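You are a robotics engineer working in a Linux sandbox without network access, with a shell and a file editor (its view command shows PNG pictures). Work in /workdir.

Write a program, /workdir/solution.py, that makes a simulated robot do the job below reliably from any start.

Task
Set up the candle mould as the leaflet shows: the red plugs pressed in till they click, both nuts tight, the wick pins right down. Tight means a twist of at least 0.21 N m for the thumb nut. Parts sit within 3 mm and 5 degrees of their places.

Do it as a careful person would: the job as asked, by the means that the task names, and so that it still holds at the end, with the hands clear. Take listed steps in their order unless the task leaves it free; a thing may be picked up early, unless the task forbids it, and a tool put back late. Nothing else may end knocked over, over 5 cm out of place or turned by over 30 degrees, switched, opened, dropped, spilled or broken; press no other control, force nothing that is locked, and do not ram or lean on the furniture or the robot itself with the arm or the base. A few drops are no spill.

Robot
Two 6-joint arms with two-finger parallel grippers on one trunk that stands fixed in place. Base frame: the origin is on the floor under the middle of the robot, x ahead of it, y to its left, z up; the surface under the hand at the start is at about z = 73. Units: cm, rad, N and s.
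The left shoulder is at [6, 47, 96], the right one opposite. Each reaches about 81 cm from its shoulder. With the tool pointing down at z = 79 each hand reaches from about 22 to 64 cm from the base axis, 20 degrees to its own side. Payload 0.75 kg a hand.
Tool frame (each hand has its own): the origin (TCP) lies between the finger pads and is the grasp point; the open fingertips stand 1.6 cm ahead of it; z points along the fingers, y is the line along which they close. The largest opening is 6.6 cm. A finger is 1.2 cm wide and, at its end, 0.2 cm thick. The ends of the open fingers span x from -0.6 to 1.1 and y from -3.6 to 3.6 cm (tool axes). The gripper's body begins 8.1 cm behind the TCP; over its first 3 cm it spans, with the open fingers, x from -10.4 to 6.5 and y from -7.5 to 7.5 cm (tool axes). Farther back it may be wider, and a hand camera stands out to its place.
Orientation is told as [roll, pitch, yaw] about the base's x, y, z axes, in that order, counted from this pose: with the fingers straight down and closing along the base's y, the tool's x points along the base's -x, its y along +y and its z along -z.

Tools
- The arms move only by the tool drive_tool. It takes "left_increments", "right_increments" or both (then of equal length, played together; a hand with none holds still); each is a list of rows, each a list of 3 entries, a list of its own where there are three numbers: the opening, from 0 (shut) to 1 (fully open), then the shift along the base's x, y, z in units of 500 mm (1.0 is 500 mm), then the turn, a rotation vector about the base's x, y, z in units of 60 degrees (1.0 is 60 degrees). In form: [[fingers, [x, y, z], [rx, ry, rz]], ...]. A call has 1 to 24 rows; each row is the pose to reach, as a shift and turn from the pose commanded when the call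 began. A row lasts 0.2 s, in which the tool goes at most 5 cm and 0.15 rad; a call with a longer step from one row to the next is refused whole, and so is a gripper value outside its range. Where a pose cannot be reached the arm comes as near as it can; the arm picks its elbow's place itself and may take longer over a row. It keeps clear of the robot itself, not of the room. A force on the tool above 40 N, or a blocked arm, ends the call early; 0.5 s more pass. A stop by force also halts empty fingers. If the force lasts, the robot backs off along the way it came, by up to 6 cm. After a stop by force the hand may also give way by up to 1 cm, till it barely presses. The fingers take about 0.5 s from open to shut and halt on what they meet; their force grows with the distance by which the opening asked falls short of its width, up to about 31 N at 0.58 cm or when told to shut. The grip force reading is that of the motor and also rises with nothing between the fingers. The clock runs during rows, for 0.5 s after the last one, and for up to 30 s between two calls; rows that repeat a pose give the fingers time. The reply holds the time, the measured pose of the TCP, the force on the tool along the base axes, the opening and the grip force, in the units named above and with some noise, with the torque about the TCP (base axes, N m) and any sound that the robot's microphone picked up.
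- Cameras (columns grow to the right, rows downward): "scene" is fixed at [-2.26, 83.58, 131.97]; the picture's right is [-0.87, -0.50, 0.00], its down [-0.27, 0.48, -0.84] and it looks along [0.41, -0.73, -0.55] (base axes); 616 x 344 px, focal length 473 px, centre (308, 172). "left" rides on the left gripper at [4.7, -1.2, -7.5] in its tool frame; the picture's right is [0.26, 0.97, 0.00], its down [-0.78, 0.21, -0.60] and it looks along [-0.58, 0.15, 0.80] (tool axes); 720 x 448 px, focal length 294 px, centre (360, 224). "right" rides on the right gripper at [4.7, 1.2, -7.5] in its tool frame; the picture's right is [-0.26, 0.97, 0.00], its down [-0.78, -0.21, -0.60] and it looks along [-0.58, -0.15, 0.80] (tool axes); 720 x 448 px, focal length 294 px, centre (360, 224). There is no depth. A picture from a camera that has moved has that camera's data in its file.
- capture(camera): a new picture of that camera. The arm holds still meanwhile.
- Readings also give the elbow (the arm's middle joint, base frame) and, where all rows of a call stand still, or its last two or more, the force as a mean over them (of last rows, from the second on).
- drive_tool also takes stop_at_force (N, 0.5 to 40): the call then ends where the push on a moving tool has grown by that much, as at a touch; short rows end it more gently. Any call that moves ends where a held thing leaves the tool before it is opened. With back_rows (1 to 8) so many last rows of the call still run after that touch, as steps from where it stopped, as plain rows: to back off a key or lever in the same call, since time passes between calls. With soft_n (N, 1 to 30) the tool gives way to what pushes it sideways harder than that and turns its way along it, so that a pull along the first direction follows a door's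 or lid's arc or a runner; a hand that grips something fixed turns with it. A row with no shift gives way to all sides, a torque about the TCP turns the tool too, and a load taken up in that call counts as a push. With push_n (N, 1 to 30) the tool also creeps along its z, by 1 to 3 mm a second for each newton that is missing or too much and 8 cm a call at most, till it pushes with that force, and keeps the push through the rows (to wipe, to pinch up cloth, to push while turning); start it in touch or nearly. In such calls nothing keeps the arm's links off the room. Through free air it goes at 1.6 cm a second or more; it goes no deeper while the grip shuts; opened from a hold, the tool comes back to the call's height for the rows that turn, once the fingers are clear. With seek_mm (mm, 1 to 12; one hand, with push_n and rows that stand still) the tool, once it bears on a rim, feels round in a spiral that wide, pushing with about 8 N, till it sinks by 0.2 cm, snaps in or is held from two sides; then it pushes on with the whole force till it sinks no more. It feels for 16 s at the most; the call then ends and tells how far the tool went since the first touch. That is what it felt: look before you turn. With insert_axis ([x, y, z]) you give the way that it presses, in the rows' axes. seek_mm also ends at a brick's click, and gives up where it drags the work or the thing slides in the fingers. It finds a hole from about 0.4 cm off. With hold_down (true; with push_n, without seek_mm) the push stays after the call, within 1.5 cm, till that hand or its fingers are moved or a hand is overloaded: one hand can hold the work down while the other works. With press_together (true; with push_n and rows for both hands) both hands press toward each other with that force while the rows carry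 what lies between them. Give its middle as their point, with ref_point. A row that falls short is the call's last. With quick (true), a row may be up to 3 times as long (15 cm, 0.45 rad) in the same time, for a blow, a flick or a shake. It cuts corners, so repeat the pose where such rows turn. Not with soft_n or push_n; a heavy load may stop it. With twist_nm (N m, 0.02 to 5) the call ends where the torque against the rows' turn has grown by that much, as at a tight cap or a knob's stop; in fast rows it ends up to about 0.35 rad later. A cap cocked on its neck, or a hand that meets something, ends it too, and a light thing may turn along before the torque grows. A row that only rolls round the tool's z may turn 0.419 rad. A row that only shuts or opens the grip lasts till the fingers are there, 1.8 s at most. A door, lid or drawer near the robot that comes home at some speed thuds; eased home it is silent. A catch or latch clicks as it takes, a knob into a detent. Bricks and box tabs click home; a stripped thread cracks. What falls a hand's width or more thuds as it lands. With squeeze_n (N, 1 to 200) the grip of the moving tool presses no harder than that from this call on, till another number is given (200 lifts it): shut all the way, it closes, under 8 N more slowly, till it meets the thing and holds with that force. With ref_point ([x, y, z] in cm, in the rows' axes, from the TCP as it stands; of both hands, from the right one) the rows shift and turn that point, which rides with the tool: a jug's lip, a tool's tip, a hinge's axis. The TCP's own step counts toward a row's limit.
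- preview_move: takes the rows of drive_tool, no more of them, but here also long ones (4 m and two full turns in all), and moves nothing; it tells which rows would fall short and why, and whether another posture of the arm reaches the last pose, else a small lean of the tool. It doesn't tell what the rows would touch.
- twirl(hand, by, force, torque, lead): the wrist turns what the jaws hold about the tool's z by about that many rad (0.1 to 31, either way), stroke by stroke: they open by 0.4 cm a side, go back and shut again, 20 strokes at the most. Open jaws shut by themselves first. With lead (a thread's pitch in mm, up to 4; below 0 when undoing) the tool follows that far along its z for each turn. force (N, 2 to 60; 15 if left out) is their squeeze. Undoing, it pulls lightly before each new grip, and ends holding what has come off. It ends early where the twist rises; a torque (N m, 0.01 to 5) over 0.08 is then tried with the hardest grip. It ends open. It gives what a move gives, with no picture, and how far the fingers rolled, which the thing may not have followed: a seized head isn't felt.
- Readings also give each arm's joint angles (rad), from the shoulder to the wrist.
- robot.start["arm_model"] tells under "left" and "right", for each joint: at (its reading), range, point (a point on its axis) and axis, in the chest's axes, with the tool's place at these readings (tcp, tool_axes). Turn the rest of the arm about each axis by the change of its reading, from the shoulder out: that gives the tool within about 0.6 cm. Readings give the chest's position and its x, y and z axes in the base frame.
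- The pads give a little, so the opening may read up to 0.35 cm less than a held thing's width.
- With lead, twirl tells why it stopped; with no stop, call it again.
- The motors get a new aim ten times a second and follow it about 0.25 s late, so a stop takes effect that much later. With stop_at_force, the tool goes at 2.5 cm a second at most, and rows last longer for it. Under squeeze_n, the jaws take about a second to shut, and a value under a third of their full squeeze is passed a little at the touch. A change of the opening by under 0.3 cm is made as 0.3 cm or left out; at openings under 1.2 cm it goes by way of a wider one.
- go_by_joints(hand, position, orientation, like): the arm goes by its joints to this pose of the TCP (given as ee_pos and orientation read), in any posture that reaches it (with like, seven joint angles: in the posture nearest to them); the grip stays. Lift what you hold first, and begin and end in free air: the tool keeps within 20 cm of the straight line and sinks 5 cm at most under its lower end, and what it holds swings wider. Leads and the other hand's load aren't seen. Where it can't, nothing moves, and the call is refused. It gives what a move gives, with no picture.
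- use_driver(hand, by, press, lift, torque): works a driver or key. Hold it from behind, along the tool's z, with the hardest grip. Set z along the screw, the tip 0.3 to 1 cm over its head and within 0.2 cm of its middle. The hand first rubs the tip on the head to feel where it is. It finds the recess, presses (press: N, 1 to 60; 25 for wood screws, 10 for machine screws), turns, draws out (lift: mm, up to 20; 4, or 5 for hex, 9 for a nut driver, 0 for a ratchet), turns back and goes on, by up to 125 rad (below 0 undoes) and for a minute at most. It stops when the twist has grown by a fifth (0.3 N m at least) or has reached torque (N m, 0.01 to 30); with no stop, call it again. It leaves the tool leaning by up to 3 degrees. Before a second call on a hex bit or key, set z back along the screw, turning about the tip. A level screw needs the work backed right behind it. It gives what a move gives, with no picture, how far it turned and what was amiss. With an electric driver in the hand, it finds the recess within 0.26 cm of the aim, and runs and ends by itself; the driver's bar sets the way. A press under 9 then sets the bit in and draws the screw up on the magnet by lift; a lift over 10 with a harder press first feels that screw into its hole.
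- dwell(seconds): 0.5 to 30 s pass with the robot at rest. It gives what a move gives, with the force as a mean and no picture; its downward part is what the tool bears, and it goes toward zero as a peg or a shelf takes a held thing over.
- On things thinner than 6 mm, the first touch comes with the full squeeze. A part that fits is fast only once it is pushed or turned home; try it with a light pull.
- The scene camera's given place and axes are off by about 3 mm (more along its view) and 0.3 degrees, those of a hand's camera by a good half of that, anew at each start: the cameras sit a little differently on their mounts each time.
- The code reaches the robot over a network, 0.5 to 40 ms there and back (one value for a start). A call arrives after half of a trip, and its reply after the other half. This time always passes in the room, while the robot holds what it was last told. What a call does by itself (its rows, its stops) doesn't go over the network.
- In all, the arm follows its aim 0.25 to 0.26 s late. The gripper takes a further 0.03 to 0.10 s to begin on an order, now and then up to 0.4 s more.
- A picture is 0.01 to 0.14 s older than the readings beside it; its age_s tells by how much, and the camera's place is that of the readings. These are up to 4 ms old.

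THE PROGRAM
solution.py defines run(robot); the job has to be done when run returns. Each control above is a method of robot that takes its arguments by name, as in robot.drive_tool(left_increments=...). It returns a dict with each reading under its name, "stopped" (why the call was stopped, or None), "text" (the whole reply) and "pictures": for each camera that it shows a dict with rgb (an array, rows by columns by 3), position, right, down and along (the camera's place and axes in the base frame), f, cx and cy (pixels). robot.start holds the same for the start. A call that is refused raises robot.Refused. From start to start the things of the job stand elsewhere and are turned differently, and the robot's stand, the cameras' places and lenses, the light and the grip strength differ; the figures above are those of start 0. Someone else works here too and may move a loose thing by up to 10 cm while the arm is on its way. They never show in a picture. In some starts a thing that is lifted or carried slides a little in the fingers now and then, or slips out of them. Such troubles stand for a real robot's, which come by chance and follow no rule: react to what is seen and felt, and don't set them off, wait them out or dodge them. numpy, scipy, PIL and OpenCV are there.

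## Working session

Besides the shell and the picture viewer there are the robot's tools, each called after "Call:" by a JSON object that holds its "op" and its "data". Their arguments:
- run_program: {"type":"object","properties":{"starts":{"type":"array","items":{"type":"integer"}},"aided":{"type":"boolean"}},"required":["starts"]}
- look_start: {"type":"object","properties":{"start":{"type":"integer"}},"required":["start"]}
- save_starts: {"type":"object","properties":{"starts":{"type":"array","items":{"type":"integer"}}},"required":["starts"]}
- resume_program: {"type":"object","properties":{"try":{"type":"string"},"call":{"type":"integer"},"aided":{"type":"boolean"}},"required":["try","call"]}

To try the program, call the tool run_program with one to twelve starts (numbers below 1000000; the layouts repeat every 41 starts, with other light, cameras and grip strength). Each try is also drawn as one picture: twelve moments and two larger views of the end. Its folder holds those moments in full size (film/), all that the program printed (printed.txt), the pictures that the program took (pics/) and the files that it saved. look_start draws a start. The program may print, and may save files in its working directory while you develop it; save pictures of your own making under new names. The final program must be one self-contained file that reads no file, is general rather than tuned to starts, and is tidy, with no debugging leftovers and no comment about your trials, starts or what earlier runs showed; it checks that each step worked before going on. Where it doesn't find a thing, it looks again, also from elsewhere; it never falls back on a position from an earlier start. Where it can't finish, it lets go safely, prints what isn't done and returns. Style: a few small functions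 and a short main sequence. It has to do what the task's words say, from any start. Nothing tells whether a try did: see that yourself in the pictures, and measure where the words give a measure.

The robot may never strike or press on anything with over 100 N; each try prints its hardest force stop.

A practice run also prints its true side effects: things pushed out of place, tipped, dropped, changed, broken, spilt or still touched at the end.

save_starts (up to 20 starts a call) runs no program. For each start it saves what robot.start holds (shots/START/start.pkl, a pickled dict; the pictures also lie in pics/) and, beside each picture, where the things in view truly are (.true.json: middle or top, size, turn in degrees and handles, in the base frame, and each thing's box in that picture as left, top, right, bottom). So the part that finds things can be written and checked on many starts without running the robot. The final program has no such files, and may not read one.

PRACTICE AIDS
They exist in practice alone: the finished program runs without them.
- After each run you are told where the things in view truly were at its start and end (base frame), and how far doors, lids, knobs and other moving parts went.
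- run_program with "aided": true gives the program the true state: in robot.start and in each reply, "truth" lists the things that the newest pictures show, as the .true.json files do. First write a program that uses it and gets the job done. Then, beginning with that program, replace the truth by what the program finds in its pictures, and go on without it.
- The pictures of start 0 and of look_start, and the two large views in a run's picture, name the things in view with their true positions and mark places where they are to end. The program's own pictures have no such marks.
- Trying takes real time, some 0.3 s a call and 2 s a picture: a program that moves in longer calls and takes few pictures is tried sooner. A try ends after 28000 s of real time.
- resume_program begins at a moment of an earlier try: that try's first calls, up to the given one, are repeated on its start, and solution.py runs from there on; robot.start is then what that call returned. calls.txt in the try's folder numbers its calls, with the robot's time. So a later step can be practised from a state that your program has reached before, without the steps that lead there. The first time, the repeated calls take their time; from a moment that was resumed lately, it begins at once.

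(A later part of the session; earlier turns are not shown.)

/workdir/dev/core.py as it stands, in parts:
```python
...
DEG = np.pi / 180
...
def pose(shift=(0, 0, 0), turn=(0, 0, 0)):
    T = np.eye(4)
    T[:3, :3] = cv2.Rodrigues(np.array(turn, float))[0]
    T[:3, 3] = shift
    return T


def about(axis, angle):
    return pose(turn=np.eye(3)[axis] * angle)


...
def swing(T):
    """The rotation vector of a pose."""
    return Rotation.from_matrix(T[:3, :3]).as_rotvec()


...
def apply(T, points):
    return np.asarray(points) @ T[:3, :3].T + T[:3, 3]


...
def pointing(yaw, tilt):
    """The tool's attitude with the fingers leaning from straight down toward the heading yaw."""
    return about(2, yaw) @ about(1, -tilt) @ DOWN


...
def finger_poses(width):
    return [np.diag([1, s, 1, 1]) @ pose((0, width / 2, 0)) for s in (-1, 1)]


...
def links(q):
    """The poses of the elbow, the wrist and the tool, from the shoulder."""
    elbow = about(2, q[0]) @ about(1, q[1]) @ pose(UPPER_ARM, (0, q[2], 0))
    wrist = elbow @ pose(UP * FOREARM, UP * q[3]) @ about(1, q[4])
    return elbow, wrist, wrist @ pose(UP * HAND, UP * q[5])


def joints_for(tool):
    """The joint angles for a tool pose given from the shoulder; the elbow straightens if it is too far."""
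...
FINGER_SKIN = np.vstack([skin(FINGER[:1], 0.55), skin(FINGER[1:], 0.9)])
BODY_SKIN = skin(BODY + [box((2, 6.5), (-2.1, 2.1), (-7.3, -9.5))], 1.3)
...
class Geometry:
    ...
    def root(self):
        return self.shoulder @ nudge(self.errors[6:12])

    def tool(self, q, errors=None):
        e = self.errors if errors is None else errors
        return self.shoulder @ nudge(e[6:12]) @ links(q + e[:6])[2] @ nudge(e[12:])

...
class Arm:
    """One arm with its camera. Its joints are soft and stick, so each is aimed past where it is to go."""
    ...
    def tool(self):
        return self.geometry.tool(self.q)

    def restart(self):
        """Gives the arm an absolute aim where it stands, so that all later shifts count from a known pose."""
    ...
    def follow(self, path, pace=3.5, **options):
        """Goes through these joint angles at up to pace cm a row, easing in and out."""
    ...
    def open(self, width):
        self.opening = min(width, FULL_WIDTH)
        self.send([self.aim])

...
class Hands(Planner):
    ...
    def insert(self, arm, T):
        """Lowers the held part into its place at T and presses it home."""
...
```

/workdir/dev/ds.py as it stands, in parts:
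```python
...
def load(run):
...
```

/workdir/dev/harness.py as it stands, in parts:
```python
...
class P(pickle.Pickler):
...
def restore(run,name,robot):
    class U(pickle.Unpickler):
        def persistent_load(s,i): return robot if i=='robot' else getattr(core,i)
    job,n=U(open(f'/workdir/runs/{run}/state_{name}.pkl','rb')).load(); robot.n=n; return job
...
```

View /workdir/runs/018_start3/film.png

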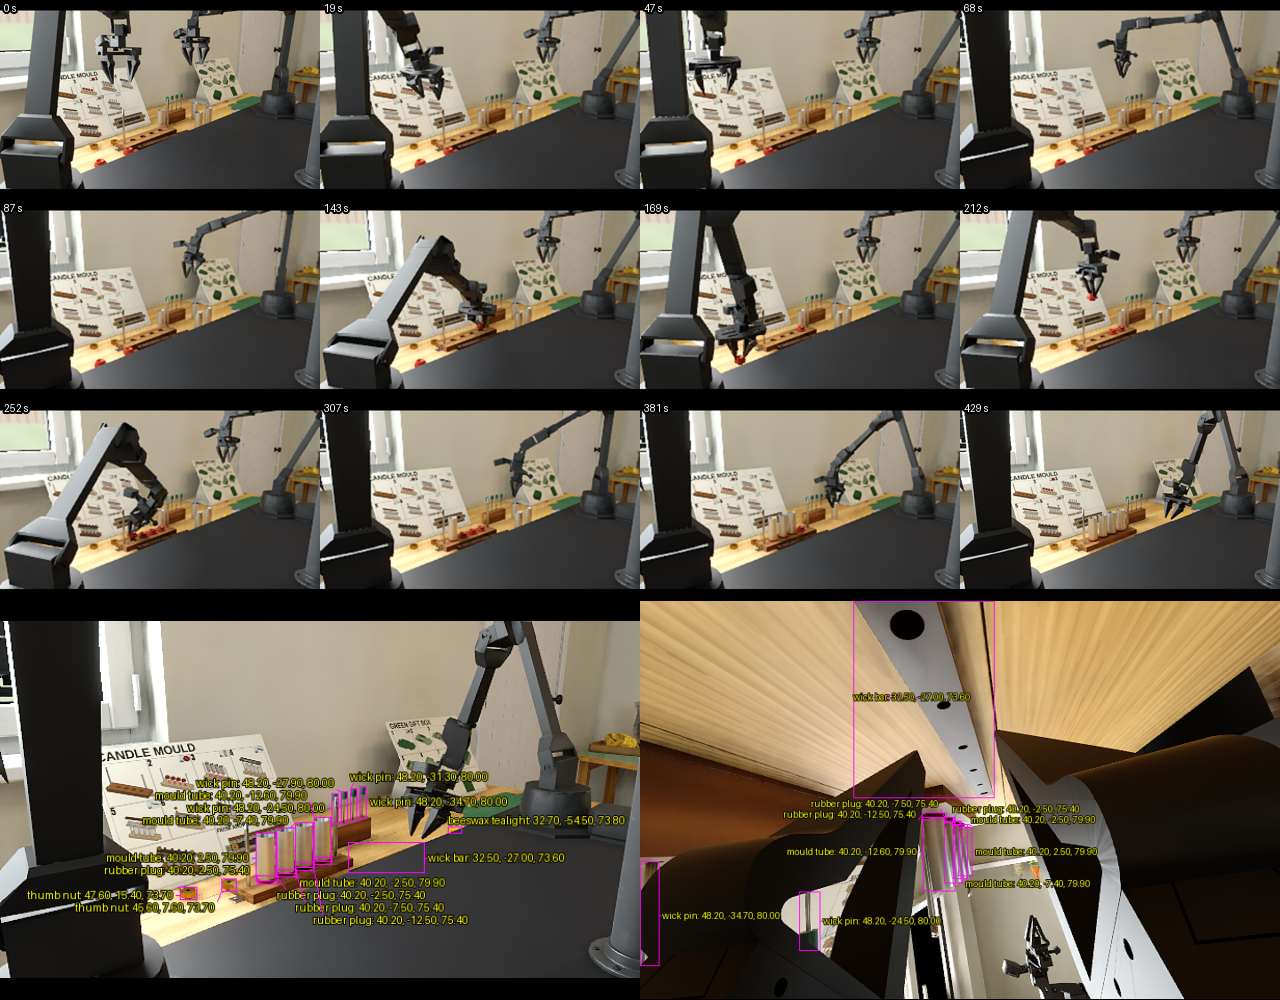

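```bash
cd /workdir; cp solution.py dev/sol_pipeline.py; python3 - <<'E'
import json
o=[]
for i in range(41):
    seen={}
    for c in ('scene','left','right'):
        for x in json.load(open(f'shots/{i}/pics/000_{c}.true.json'))['things']: seen[x['name'],tuple(x['centre'])]=x
    g=lambda n:[x['centre'][:2] for x in seen.values() if x['name']==n]
    o.append((i,g('pouring pan'),g('wick bar'),min([p[0] for p in g('rubber plug')+g('mould tube')+g('thumb nut')])))
print(sorted((x[1][0][0],x[0]) for x in o if x[1])[:8],[x[0] for x in o if not x[1]]); print(sorted((x[2][0][0],x[0]) for x in o if x[2])[:5]); print(sorted((x[3],x[0]) for x in o)[:6])
E
cat > solution.py <<'E'
import os
for v in ('OMP_NUM_THREADS','OPENBLAS_NUM_THREADS'): os.environ[v]='1'
import sys; sys.path.insert(0,'/workdir/dev')
from core import *
def run(robot):
    a=Arm(robot,'right'); a.restart(); a.follow([a.rest])
    def ok(T):
        S=a.mount@links(a.aim)[2]
        r=robot.preview_move(right_increments=[[.9,((P-S)[:3,3]/50).tolist(),(swing(P@inv(S))/(60*DEG)).tolist()] for P in (pose((10,0,10))@T,T)])
        return r
    def good(r): return 'short' not in r['text'] or 'no row' in r['text']
    print(ok(pose((30,-4,75))@pointing(90*DEG,0))); print(ok(pose((18,-4,75))@pointing(90*DEG,0)))
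    for yaw,tilt,z in [(90,0,74.8),(90,0,77),(90,0,73.5),(90,20,74.8),(0,0,74.8),(0,0,72),(0,20,74.8)]:
        print(yaw,tilt,z,[(x,ok(pose((x,-10,z))@pointing(yaw*DEG,tilt*DEG))['text'][:60]) for x in (26,24,22,20)][:4])
E
```

```text
[(21.2, 29), (22.8, 26), (23.9, 10), (24.6, 6), (24.7, 34), (25.3, 23), (26.5, 8), (26.5, 13)] [3, 15]
[(30.3, 15), (31.3, 6), (31.4, 29), (31.6, 10), (31.8, 26)]
[(19.7, 10), (20.4, 29), (21.9, 15), (22.8, 20), (23.3, 26), (24.0, 8)]
```

Call:
{"op": "run_program", "data": {"starts": [3], "aided": true}}

```text
start 3: the program ran to its end; ended at 4 s after 32 calls; force stops 0; side effects: none; picture: runs/019_start3/film.png
truly, at the start (base frame, cm): wick bar middle [34.2, -9.3, 73.6], turned 85.0 degrees; mould tube middle [33.1, -37.0, 77.2], turned 147.0 degrees; wick pin middle [48.2, -24.5, 80.0], turned -90.0 degrees; mould tube middle [32.0, -28.1, 77.2], turned -74.0 degrees; wick pin middle [48.2, -27.9, 80.0], turned -90.0 degrees; mould tube middle [45.8, -18.5, 77.2], turned -29.0 degrees; wick pin middle [48.2, -31.3, 80.0], turned -90.0 degrees; mould tube middle [43.2, -39.9, 77.2], turned -122.0 degrees; wick pin middle [48.2, -34.7, 80.0], turned -90.0 degrees; rubber plug middle [33.8, 20.9, 74.2], turned -5.0 degrees; rubber plug middle [34.5, 9.0, 74.2], turned -88.0 degrees; thumb nut middle [45.6, 7.6, 73.7], turned 127.0 degrees; thumb nut middle [47.6, 15.4, 73.7], turned 136.0 degrees; mould leaflet middle [62.0, 3.0, 86.3], turned -89.0 degrees; beeswax tealight middle [32.7, -54.5, 73.8], turned -90.0 degrees; tea packet middle [23.7, -54.0, 73.9], turned -90.0 degrees
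truly, at the end (base frame, cm): pouring pan middle [25.2, -4.1, 73.7], turned -89.0 degrees; wick bar middle [34.2, -9.3, 73.6], turned 85.0 degrees; mould tube middle [33.1, -37.0, 77.2], turned 147.0 degrees; wick pin middle [48.2, -24.5, 80.0], turned -90.0 degrees; mould tube middle [32.0, -28.1, 77.2], turned -74.0 degrees; wick pin middle [48.2, -27.9, 80.0], turned -90.0 degrees; mould tube middle [45.8, -18.5, 77.2], turned -29.0 degrees; wick pin middle [48.2, -31.3, 80.0], turned -90.0 degrees; mould tube middle [43.2, -39.9, 77.2], turned -122.0 degrees; wick pin middle [48.2, -34.7, 80.0], turned -90.0 degrees; rubber plug middle [33.8, 20.9, 74.2], turned -5.0 degrees; rubber plug middle [34.5, 9.0, 74.2], turned -88.0 degrees; thumb nut middle [45.6, 7.6, 73.7], turned 127.0 degrees; thumb nut middle [47.6, 15.4, 73.7], turned 136.0 degrees; tea packet middle [23.7, -54.0, 73.9], turned -90.0 degrees; beeswax tealight middle [32.7, -54.5, 73.8], turned -90.0 degrees
'yaw': -88.0, 'tilt': 0, 'foot_top_z': [73.0, 75.4]}, {'name': 'thumb nut', 'centre': [45.6, 7.6, 73.7], 'size': [3.0, 3.0, 1.5], 'yaw': 127.0, 'tilt': 0, 'foot_top_z': [73.0, 74.5]}, {'name': 'thumb nut', 'centre': [47.6, 15.4, 73.7], 'size': [3.0, 3.0, 1.5], 'yaw': 136.0, 'tilt': 0, 'foot_top_z': [73.0, 74.5]}, {'name': 'tea packet', 'centre': [23.7, -54.0, 73.9], 'size': [6.0, 4.4, 1.8], 'yaw': -90.0, 'tilt': 0, 'foot_top_z': [73.0, 74.8]}, {'name': 'beeswax tealight', 'centre': [32.7, -54.5, 73.8], 'size': [3.9, 3.9, 1.6], 'yaw': -90.0, 'tilt': 0, 'foot_top_z': [73.0, 74.6]}, {'name': 'mould leaflet', 'centre': [62.0, 3.0, 86.3], 'size': [42.0, 19.3, 26.5], 'yaw': -89.0, 'tilt': 0, 'foot_top_z': [73.0, 99.5]}], 'pictures': {}}
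90 0 74.8 [(26, 'every row is in reach'), (24, 'right hand would fall short: row 2 (row 2: the arm would mee'), (22, 'right hand would fall short: row 2 (row 2: the arm would mee'), (20, 'right hand would fall short: row 2 (row 2: the arm would mee')]
90 0 77 [(26, 'every row is in reach'), (24, 'every row is in reach'), (22, 'right hand would fall short: row 2 (row 2: the arm would mee'), (20, 'right hand would fall short: row 2 (row 2: the arm would mee')]
90 0 73.5 [(26, 'every row is in reach'), (24, 'right hand would fall short: row 2 (row 2: the arm would mee'), (22, 'right hand would fall short: row 2 (row 2: the arm would mee'), (20, 'right hand would fall short: row 2 (row 2: the arm would mee')]
90 20 74.8 [(26, 'every row is in reach'), (24, 'right hand would fall short: row 2 (row 2: the arm would mee'), (22, 'right hand would fall short: row 2 (row 2: the arm would mee'), (20, 'right hand would fall short: row 2 (row 2: the arm would mee')]
0 0 74.8 [(26, 'every row is in reach'), (24, 'right hand would fall short: row 2 (row 2: the arm would mee'), (22, 'right hand would fall short: row 2 (row 2: the arm would mee'), (20, 'right hand would fall short: row 2 (row 2: the arm would mee')]
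0 0 72 [(26, 'every row is in reach'), (24, 'right hand would fall short: row 2 (row 2: the arm would mee'), (22, 'right hand would fall short: row 2 (row 2: the arm would mee'), (20, 'right hand would fall short: row 2 (row 2: the arm would mee')]
0 20 74.8 [(26, 'right hand would fall short: row 2 (row 2: the arm would mee'), (24, 'right hand would fall short: row 2 (row 2: the arm would mee'), (22, 'right hand would fall short: row 2 (row 2: the arm would mee'), (20, 'right hand would fall short: row 2 (row 2: the arm would mee')]
```

```bash
cd /workdir; cat > solution.py <<'E'
import os
for v in ('OMP_NUM_THREADS','OPENBLAS_NUM_THREADS'): os.environ[v]='1'
import sys; sys.path.insert(0,'/workdir/dev')
from core import *
import pickle
def run(robot):
    a=Arm(robot,'right'); a.restart(); a.follow([a.rest]); out=[]
    def ok(T,o):
        S=a.mount@links(a.aim)[2]
        return robot.preview_move(right_increments=[[o,((P-S)[:3,3]/50).tolist(),(swing(P@inv(S))/(60*DEG)).tolist()] for P in (pose((12,0,6))@T,pose((6,0,0))@T,T)])['text']
    for yaw,tilt,roll,z,o,y in [(yaw,tilt,0,z,o,-10) for yaw in (0,45,90,135,180) for tilt in (-20,0,20) for z,o in ((74.8,.9),(74.8,.5),(77,.9),(80,.9))]+[(90,0,r,74.8,.9,-10) for r in (-20,-10,-5,5,10,20)]+[(90,0,0,z,.9,-10) for z in (75.5,76,76.5,78,79,81,82,83,84,85,86)]+[(90,0,0,74.8,.9,y) for y in (-20,-30,-40,0)]:
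        lo,hi=10,32; why=''
        for _ in range(7):
            x=(lo+hi)/2; t=ok(pose((x,y,z))@pointing(yaw*DEG,tilt*DEG)@about(0,roll*DEG),o)
            if t.startswith('every'): hi=x
            else: lo=x; why=t
        out.append((yaw,tilt,roll,z,o,y,hi,why.split('\n')[0]))
    pickle.dump(out,open('out.pkl','wb'))
E
python3 - <<'E'
import cv2,numpy as np
a=[cv2.imread(f'/workdir/shots/29/pics/000_{c}.png') for c in ('left','right')]; s=cv2.imread('/workdir/shots/29/pics/000_scene.png')
cv2.imwrite('/workdir/v/b.png',np.vstack([np.hstack(a),cv2.copyMakeBorder(cv2.resize(s,None,fx=1.5,fy=1.5),0,0,0,1440-924,0)]))
E
```

```text
(no output)
```

Call:
{"op": "run_program", "data": {"starts": [29], "aided": true}}

```text
start 29: the program ran to its end; ended at 9 s after 570 calls; force stops 0; side effects: none; picture: runs/020_start29/film.png
truly, at the start (base frame, cm): pouring pan middle [21.2, 2.6, 73.7], turned -92.0 degrees; wick bar middle [31.4, 4.5, 73.6], turned -100.0 degrees; mould tube middle [30.0, -25.0, 77.2], turned -146.0 degrees; wick pin middle [48.2, -14.5, 80.0], turned -90.0 degrees; mould tube middle [33.2, -17.7, 77.2], turned 144.0 degrees; wick pin middle [48.2, -17.9, 80.0], turned -90.0 degrees; mould tube middle [47.0, 7.1, 77.2], turned -57.0 degrees; wick pin middle [48.2, -21.3, 80.0], turned -90.0 degrees; mould tube middle [40.4, -19.5, 77.2], turned -36.0 degrees; wick pin middle [48.2, -24.7, 80.0], turned -90.0 degrees; rubber plug middle [20.4, 30.8, 74.2], turned 61.0 degrees; rubber plug middle [20.4, 20.8, 74.2], turned 103.0 degrees; rubber plug middle [39.5, 33.1, 74.2], turned -39.0 degrees; rubber plug middle [28.6, 25.9, 74.2], turned -64.0 degrees; thumb nut middle [47.2, 33.4, 73.7], turned 115.0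 degrees; thumb nut middle [41.2, 26.3, 73.7], turned 76.0 degrees
truly, at the end (base frame, cm): pouring pan middle [21.2, 2.6, 73.7], turned -92.0 degrees; wick bar middle [31.4, 4.5, 73.6], turned -100.0 degrees; mould tube middle [30.0, -25.0, 77.2], turned -146.0 degrees; wick pin middle [48.2, -14.5, 80.0], turned -90.0 degrees; mould tube middle [33.2, -17.7, 77.2], turned 144.0 degrees; wick pin middle [48.2, -17.9, 80.0], turned -90.0 degrees; mould tube middle [47.0, 7.1, 77.2], turned -57.0 degrees; wick pin middle [48.2, -21.3, 80.0], turned -90.0 degrees; mould tube middle [40.4, -19.5, 77.2], turned -36.0 degrees; wick pin middle [48.2, -24.7, 80.0], turned -90.0 degrees; rubber plug middle [20.4, 30.8, 74.2], turned 61.0 degrees; rubber plug middle [20.4, 20.8, 74.2], turned 103.0 degrees; rubber plug middle [39.5, 33.1, 74.2], turned -39.0 degrees; rubber plug middle [28.6, 25.9, 74.2], turned -64.0 degrees; thumb nut middle [47.2, 33.4, 73.7], turned 115.0 degrees; thumb nut middle [41.2, 26.3, 73.7], turned 76.0 degrees
```

View /workdir/v/b.png

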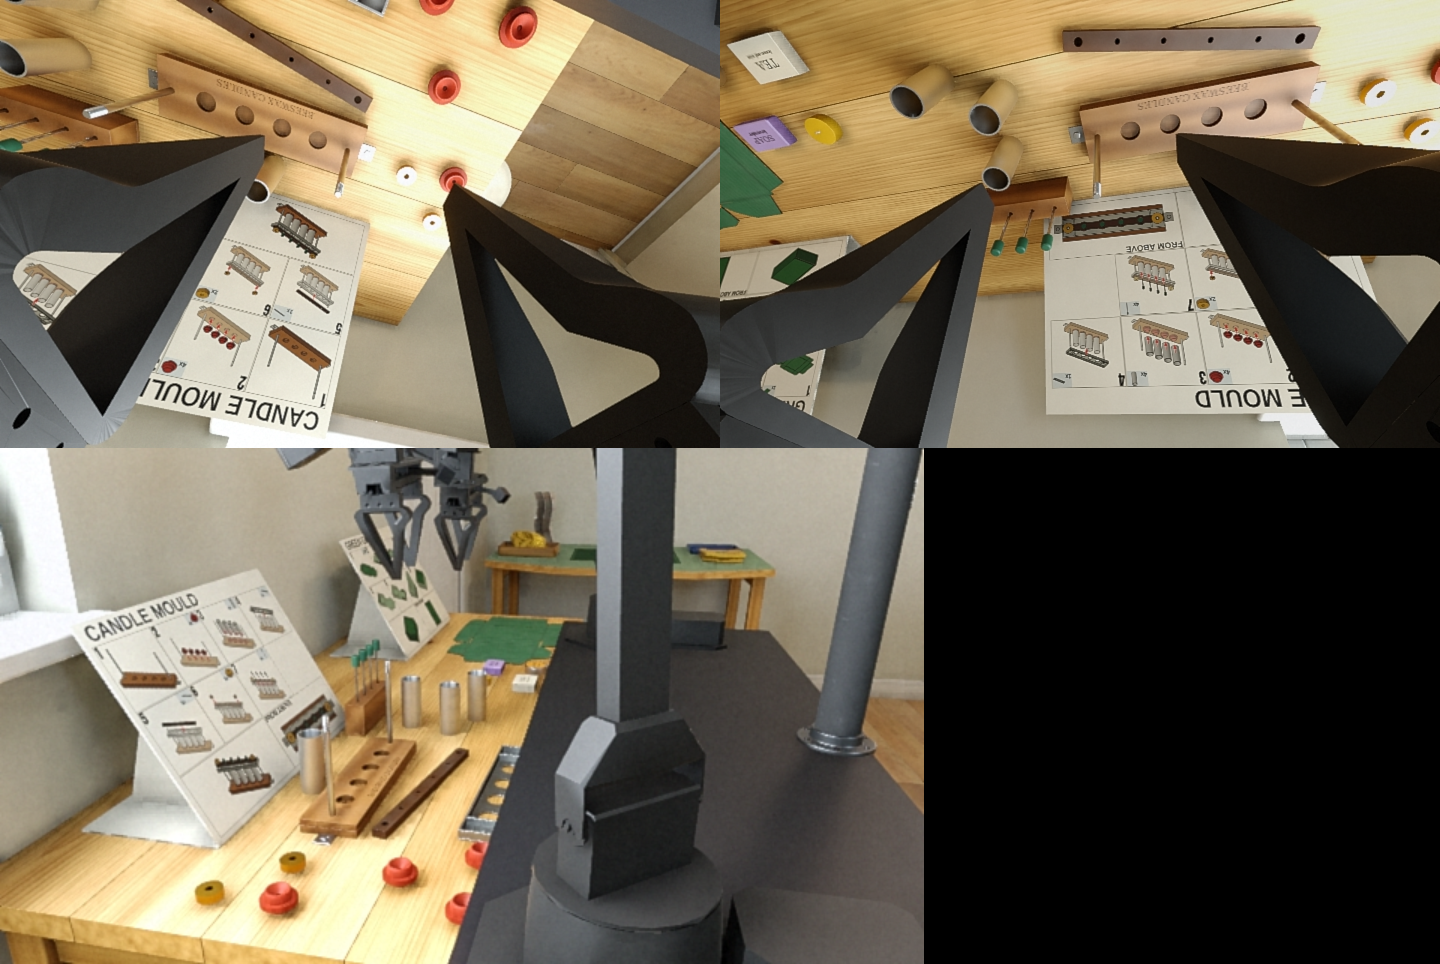

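```bash
cd /workdir/dev; cat > ko.py <<'E'
from core import *
import pickle,json,collections
o=pickle.load(open('../runs/020_start29/out.pkl','rb'))
print(collections.Counter(x[-1][36:] for x in o).most_common(5))
def pts(w): return np.vstack([BODY_SKIN]+[apply(T,FINGER_SKIN) for T in finger_poses(w)])
def pred(x,zt):
    yaw,tilt,roll,z,op,y,hi,why=x; T=pose((hi,y,z))@pointing(yaw*DEG,tilt*DEG)@about(0,roll*DEG); P=apply(T,pts(op*6.6)); m=P[:,2]<zt
    return P[m,0].min() if m.any() else np.nan
for x in o:
    if 'meet' in x[-1]: print(x[:6],round(x[6],1),[round(pred(x,zt),1) for zt in (81,82,83,84)])
E
python3 ko.py; python3 - <<'E'
import pickle,numpy as np,cv2
import sys; sys.path.insert(0,'/workdir/dev')
s=pickle.load(open('/workdir/shots/29/start.pkl','rb'))
def ray(p,u,v): return np.array(p['position']),np.array(p['right'])*(u-p['cx'])/p['f']+np.array(p['down'])*(v-p['cy'])/p['f']+np.array(p['along'])
for c,uv in (('scene',(565/1.5,(624-448)/1.5)),('scene',(449/1.5,(962-448)/1.5)),('left',(612,0)),('left',(719,62))):
    o,d=ray(s['pictures'][c],*uv); print(c,[(z,(o+d*(z-o[2])/d[2])[:2].round(1).tolist()) for z in (78,80,81,82,83)])
E
```

```text
[("row 3: the arm would meet the robot's body; short by 0.4 cm and 0.0 rad; no clear posture reaches the last pose from here; it does with the tool turned by [-0.192, 0.192, 0.0] rad about the base axes)", 29), ("row 3: the arm would meet the robot's body; short by 0.5 cm and 0.0 rad; no clear posture reaches the last pose from here; it does with the tool turned by [-0.192, 0.192, 0.0] rad about the base axes)", 10), ("row 3: the arm would meet the robot's body; short by 0.4 cm and 0.0 rad; no clear posture reaches the last pose from here; it does with the tool turned by [-0.175, 0.192, -0.07] rad about the base axes)",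 6), ("row 3: the arm would meet the robot's body; short by 0.4 cm and 0.0 rad; no clear posture reaches the last pose from here; it does with the tool turned by [-0.175, 0.192, 0.07] rad about the base axes)", 3), ("row 3: the arm would meet the robot's body; short by 0.4 cm and 0.0 rad; no clear posture reaches the last pose from here)", 3)]
(0, -20, 0, 74.8, 0.9, -10) 20.5 [np.float64(19.0), np.float64(19.0), np.float64(19.0), np.float64(16.9)]
(0, -20, 0, 74.8, 0.5, -10) 20.5 [np.float64(19.0), np.float64(19.0), np.float64(19.0), np.float64(16.9)]
(0, -20, 0, 77, 0.9, -10) 18.8 [np.float64(17.3), np.float64(17.3), np.float64(17.3), np.float64(17.3)]
(0, -20, 0, 80, 0.9, -10) 19.1 [np.float64(17.6), np.float64(17.6), np.float64(17.6), np.float64(17.6)]
(0, 0, 0, 74.8, 0.9, -10) 24.1 [np.float64(20.9), np.float64(20.9), np.float64(17.6), np.float64(17.6)]
(0, 0, 0, 74.8, 0.5, -10) 24.1 [np.float64(20.9), np.float64(20.9), np.float64(17.6), np.float64(17.6)]
(0, 0, 0, 77, 0.9, -10) 20.3 [np.float64(18.6), np.float64(17.1), np.float64(17.1), np.float64(17.1)]
(0, 0, 0, 80, 0.9, -10) 19.5 [np.float64(18.2), np.float64(18.0), np.float64(17.9), np.float64(17.7)]
(0, 20, 0, 74.8, 0.9, -10) 26.5 [np.float64(17.9), np.float64(17.1), np.float64(17.1), np.float64(17.1)]
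(0, 20, 0, 74.8, 0.5, -10) 26.5 [np.float64(17.9), np.float64(17.1), np.float64(17.1), np.float64(17.1)]
(0, 20, 0, 77, 0.9, -10) 26.5 [np.float64(21.7), np.float64(17.9), np.float64(17.9), np.float64(17.1)]
(0, 20, 0, 80, 0.9, -10) 21.7 [np.float64(19.9), np.float64(19.3), np.float64(18.9), np.float64(16.9)]
(45, -20, 0, 74.8, 0.9, -10) 22.4 [np.float64(16.5), np.float64(16.5), np.float64(16.5), np.float64(16.5)]
(45, -20, 0, 74.8, 0.5, -10) 22.4 [np.float64(17.4), np.float64(17.4), np.float64(17.4), np.float64(17.0)]
(45, -20, 0, 77, 0.9, -10) 22.4 [np.float64(18.6), np.float64(17.8), np.float64(16.5), np.float64(16.5)]
(45, -20, 0, 80, 0.9, -10) 21.9 [np.float64(18.3), np.float64(18.3), np.float64(18.2), np.float64(18.1)]
(45, 0, 0, 74.8, 0.9, -10) 23.9 [np.float64(16.8), np.float64(16.8), np.float64(16.5), np.float64(16.5)]
(45, 0, 0, 74.8, 0.5, -10) 23.9 [np.float64(17.7), np.float64(17.7), np.float64(16.5), np.float64(16.5)]
(45, 0, 0, 77, 0.9, -10) 23.8 [np.float64(19.1), np.float64(16.6), np.float64(16.6), np.float64(16.6)]
(45, 0, 0, 80, 0.9, -10) 22.9 [np.float64(19.3), np.float64(18.7), np.float64(18.7), np.float64(18.2)]
(45, 20, 0, 74.8, 0.9, -10) 26.3 [np.float64(17.8), np.float64(17.1), np.float64(16.7), np.float64(16.7)]
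(45, 20, 0, 74.8, 0.5, -10) 26.3 [np.float64(18.8), np.float64(17.1), np.float64(16.7), np.float64(16.7)]
(45, 20, 0, 77, 0.9, -10) 25.6 [np.float64(17.5), np.float64(17.2), np.float64(17.1), np.float64(16.4)]
(45, 20, 0, 80, 0.9, -10) 24.6 [np.float64(20.6), np.float64(19.8), np.float64(19.3), np.float64(16.5)]
(90, -20, 0, 74.8, 0.9, -10) 25.1 [np.float64(18.3), np.float64(17.6), np.float64(17.6), np.float64(17.6)]
(90, -20, 0, 74.8, 0.5, -10) 25.1 [np.float64(19.6), np.float64(17.6), np.float64(17.6), np.float64(17.6)]
(90, -20, 0, 77, 0.9, -10) 25.0 [np.float64(18.1), np.float64(18.1), np.float64(18.1), np.float64(17.5)]
(90, -20, 0, 80, 0.9, -10) 23.4 [np.float64(19.3), np.float64(18.9), np.float64(18.4), np.float64(16.5)]
(90, 0, 0, 74.8, 0.9, -10) 25.1 [np.float64(18.3), np.float64(18.3), np.float64(17.6), np.float64(17.6)]
(90, 0, 0, 74.8, 0.5, -10) 25.1 [np.float64(19.6), np.float64(19.6), np.float64(17.6), np.float64(17.6)]
(90, 0, 0, 77, 0.9, -10) 23.6 [np.float64(18.5), np.float64(16.7), np.float64(16.7), np.float64(16.7)]
(90, 0, 0, 80, 0.9, -10) 23.2 [np.float64(19.1), np.float64(18.8), np.float64(18.5), np.float64(18.2)]
(90, 20, 0, 74.8, 0.9, -10) 25.1 [np.float64(18.3), np.float64(17.6), np.float64(17.6), np.float64(17.6)]
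(90, 20, 0, 74.8, 0.5, -10) 25.1 [np.float64(19.6), np.float64(17.6), np.float64(17.6), np.float64(17.6)]
(90, 20, 0, 77, 0.9, -10) 24.8 [np.float64(17.9), np.float64(17.9), np.float64(17.9), np.float64(17.3)]
(90, 20, 0, 80, 0.9, -10) 23.4 [np.float64(19.3), np.float64(18.9), np.float64(18.5), np.float64(16.5)]
(135, -20, 0, 74.8, 0.9, -10) 29.4 [np.float64(18.6), np.float64(18.3), np.float64(18.0), np.float64(17.7)]
(135, -20, 0, 74.8, 0.5, -10) 29.4 [np.float64(18.6), np.float64(18.3), np.float64(18.0), np.float64(17.7)]
(135, -20, 0, 77, 0.9, -10) 28.7 [np.float64(21.2), np.float64(20.9), np.float64(17.9), np.float64(17.6)]
(135, -20, 0, 80, 0.9, -10) 24.4 [np.float64(20.8), np.float64(19.7), np.float64(18.6), np.float64(16.9)]
(135, 0, 0, 74.8, 0.9, -10) 24.3 [np.float64(17.7), np.float64(17.7), np.float64(17.1), np.float64(17.1)]
(135, 0, 0, 74.8, 0.5, -10) 24.3 [np.float64(18.6), np.float64(18.6), np.float64(17.1), np.float64(17.1)]
(135, 0, 0, 77, 0.9, -10) 23.8 [np.float64(18.8), np.float64(17.3), np.float64(17.2), np.float64(17.2)]
(135, 0, 0, 80, 0.9, -10) 23.1 [np.float64(19.7), np.float64(19.0), np.float64(18.8), np.float64(18.1)]
(135, 20, 0, 74.8, 0.9, -10) 22.4 [np.float64(17.1), np.float64(17.1), np.float64(17.1), np.float64(17.1)]
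(135, 20, 0, 74.8, 0.5, -10) 22.4 [np.float64(18.0), np.float64(18.0), np.float64(18.0), np.float64(17.2)]
(135, 20, 0, 77, 0.9, -10) 22.4 [np.float64(18.5), np.float64(17.4), np.float64(17.1), np.float64(17.1)]
(135, 20, 0, 80, 0.9, -10) 22.0 [np.float64(18.9), np.float64(18.5), np.float64(18.5), np.float64(18.1)]
(180, -20, 0, 74.8, 0.9, -10) 32 [np.float64(18.9), np.float64(18.3), np.float64(18.0), np.float64(17.7)]
(180, -20, 0, 74.8, 0.5, -10) 32 [np.float64(18.9), np.float64(18.3), np.float64(18.0), np.float64(17.7)]
(180, -20, 0, 77, 0.9, -10) 31.7 [np.float64(27.9), np.float64(27.4), np.float64(18.5), np.float64(18.2)]
(180, -20, 0, 80, 0.9, -10) 21.5 [np.float64(20.2), np.float64(19.1), np.float64(18.3), np.float64(17.8)]
(180, 0, 0, 74.8, 0.9, -10) 21.5 [np.float64(19.1), np.float64(19.0), np.float64(18.8), np.float64(18.8)]
(180, 0, 0, 74.8, 0.5, -10) 21.5 [np.float64(19.1), np.float64(19.0), np.float64(18.8), np.float64(18.8)]
(180, 0, 0, 77, 0.9, -10) 20.3 [np.float64(18.3), np.float64(18.0), np.float64(17.9), np.float64(17.8)]
(180, 0, 0, 80, 0.9, -10) 19.6 [np.float64(18.8), np.float64(18.3), np.float64(18.0), np.float64(17.6)]
(180, 20, 0, 74.8, 0.9, -10) 18.4 [np.float64(17.8), np.float64(17.8), np.float64(17.8), np.float64(17.8)]
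(180, 20, 0, 74.8, 0.5, -10) 18.4 [np.float64(17.8), np.float64(17.8), np.float64(17.8), np.float64(17.8)]
(180, 20, 0, 77, 0.9, -10) 18.4 [np.float64(17.8), np.float64(17.8), np.float64(17.8), np.float64(17.8)]
(180, 20, 0, 80, 0.9, -10) 18.4 [np.float64(17.8), np.float64(17.8), np.float64(17.8), np.float64(17.8)]
(90, 0, -20, 74.8, 0.9, -10) 21.7 [np.float64(18.1), np.float64(16.8), np.float64(16.8), np.float64(16.8)]
(90, 0, -10, 74.8, 0.9, -10) 23.6 [np.float64(17.6), np.float64(17.6), np.float64(17.6), np.float64(17.6)]
(90, 0, -5, 74.8, 0.9, -10) 24.3 [np.float64(17.8), np.float64(17.8), np.float64(17.8), np.float64(17.5)]
(90, 0, 5, 74.8, 0.9, -10) 25.8 [np.float64(18.4), np.float64(18.3), np.float64(17.6), np.float64(17.5)]
(90, 0, 10, 74.8, 0.9, -10) 26.7 [np.float64(18.6), np.float64(17.9), np.float64(17.6), np.float64(17.4)]
(90, 0, 20, 74.8, 0.9, -10) 27.9 [np.float64(18.1), np.float64(17.3), np.float64(17.1), np.float64(16.9)]
(90, 0, 0, 75.5, 0.9, -10) 25.1 [np.float64(18.3), np.float64(18.3), np.float64(18.3), np.float64(17.6)]
(90, 0, 0, 76, 0.9, -10) 25.0 [np.float64(18.1), np.float64(18.1), np.float64(18.1), np.float64(18.1)]
(90, 0, 0, 76.5, 0.9, -10) 23.6 [np.float64(18.5), np.float64(16.7), np.float64(16.7), np.float64(16.7)]
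(90, 0, 0, 78, 0.9, -10) 23.4 [np.float64(18.7), np.float64(18.4), np.float64(16.5), np.float64(16.5)]
(90, 0, 0, 79, 0.9, -10) 23.4 [np.float64(19.0), np.float64(18.7), np.float64(18.4), np.float64(16.5)]
(90, 0, 0, 81, 0.9, -10) 22.7 [np.float64(18.9), np.float64(18.6), np.float64(18.3), np.float64(18.0)]
(90, 0, 0, 82, 0.9, -10) 22.4 [np.float64(19.1), np.float64(18.6), np.float64(18.3), np.float64(17.9)]
(90, 0, 0, 83, 0.9, -10) 21.9 [nan, np.float64(18.6), np.float64(18.1), np.float64(17.7)]
(90, 0, 0, 84, 0.9, -10) 21.3 [nan, nan, np.float64(18.1), np.float64(17.5)]
(90, 0, 0, 85, 0.9, -10) 21.0 [nan, nan, nan, np.float64(17.7)]
(90, 0, 0, 74.8, 0.9, -20) 25.1 [np.float64(18.3), np.float64(18.3), np.float64(17.6), np.float64(17.6)]
(90, 0, 0, 74.8, 0.9, -30) 25.1 [np.float64(18.3), np.float64(18.3), np.float64(17.6), np.float64(17.6)]
(90, 0, 0, 74.8, 0.9, -40) 25.1 [np.float64(18.3), np.float64(18.3), np.float64(17.6), np.float64(17.6)]
(90, 0, 0, 74.8, 0.9, 0) 25.1 [np.float64(18.3), np.float64(18.3), np.float64(17.6), np.float64(17.6)]
scene [(78, [19.6, -82.9]), (80, [19.1, -74.2]), (81, [18.8, -69.9]), (82, [18.5, -65.6]), (83, [18.2, -61.3])]
scene [(78, [19.6, 42.6]), (80, [19.1, 44.9]), (81, [18.8, 46.0]), (82, [18.5, 47.1]), (83, [18.2, 48.3])]
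left [(78, [19.3, 40.3]), (80, [19.7, 38.9]), (81, [19.9, 38.3]), (82, [20.1, 37.6]), (83, [20.3, 36.9])]
left [(78, [20.8, 56.2]), (80, [21.1, 53.9]), (81, [21.3, 52.8]), (82, [21.5, 51.7]), (83, [21.6, 50.6])]
```

```bash
cd /workdir/dev; cat > t10.py <<'E'
from harness import *
from core import *
class R: pass
for run in ['018_start%d'%i for i in (0,1,2,3,12,19)]+['016_start%d'%i for i in (8,9)]:
    j=restore(run,'explored',R()); o=[]
    for a in j.arms:
        d=a.mount[:3,3]-a.geometry.root()[:3,3]; b=np.array([round((d[0]-.2)/5)*5+.2,round(d[1]/5)*5,73])
        q=joints_for(inv(a.mount)@pose((26,10*a.sign,75))@pointing(-a.sign*1.57,0)); T=a.geometry.tool(q); N=pose(-b)@a.mount@links(q)[2]
        o+=[(b-d).round(2),(apply(T,(0,0,-8))-apply(N,(0,0,-8))).round(2)]
    print(run,*o)
E
python3 t10.py
```

```text
018_start0 [0.59 0.1  0.04] [0.55 0.56 0.31] [-0.47  0.12 -0.07] [-0.62  0.61  0.05]
018_start1 [-0.03 -0.35 -0.13] [-0.1  -0.46  0.08] [ 0.12 -0.06  0.31] [ 0.05 -0.25  0.19]
018_start2 [-0.6  -0.05 -0.07] [-0.41 -0.47  0.14] [ 0.77 -0.14  0.19] [ 0.67 -0.71  0.25]
018_start3 [ 0.84  0.01 -0.01] [0.33 0.27 0.23] [ 0.07 -0.19 -0.02] [ 0.19 -0.2   0.29]
018_start12 [-0.76  0.02  0.08] [-0.74 -0.58  0.15] [-0.05 -0.01 -0.07] [-0.07  0.17  0.19]
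018_start19 [-0.36  0.14 -0.08] [-0.09 -0.21  0.36] [ 0.65 -0.17  0.14] [ 0.43 -0.57  0.13]
016_start8 [0.11 0.09 0.04] [0.27 0.13 0.27] [-1.02 -0.16 -0.27] [-1.32  0.86 -0.07]
016_start9 [-1.24 -0.47 -0.01] [-1.31 -1.64  0.16] [0.05 0.05 0.1 ] [-0.11  0.14  0.09]
```

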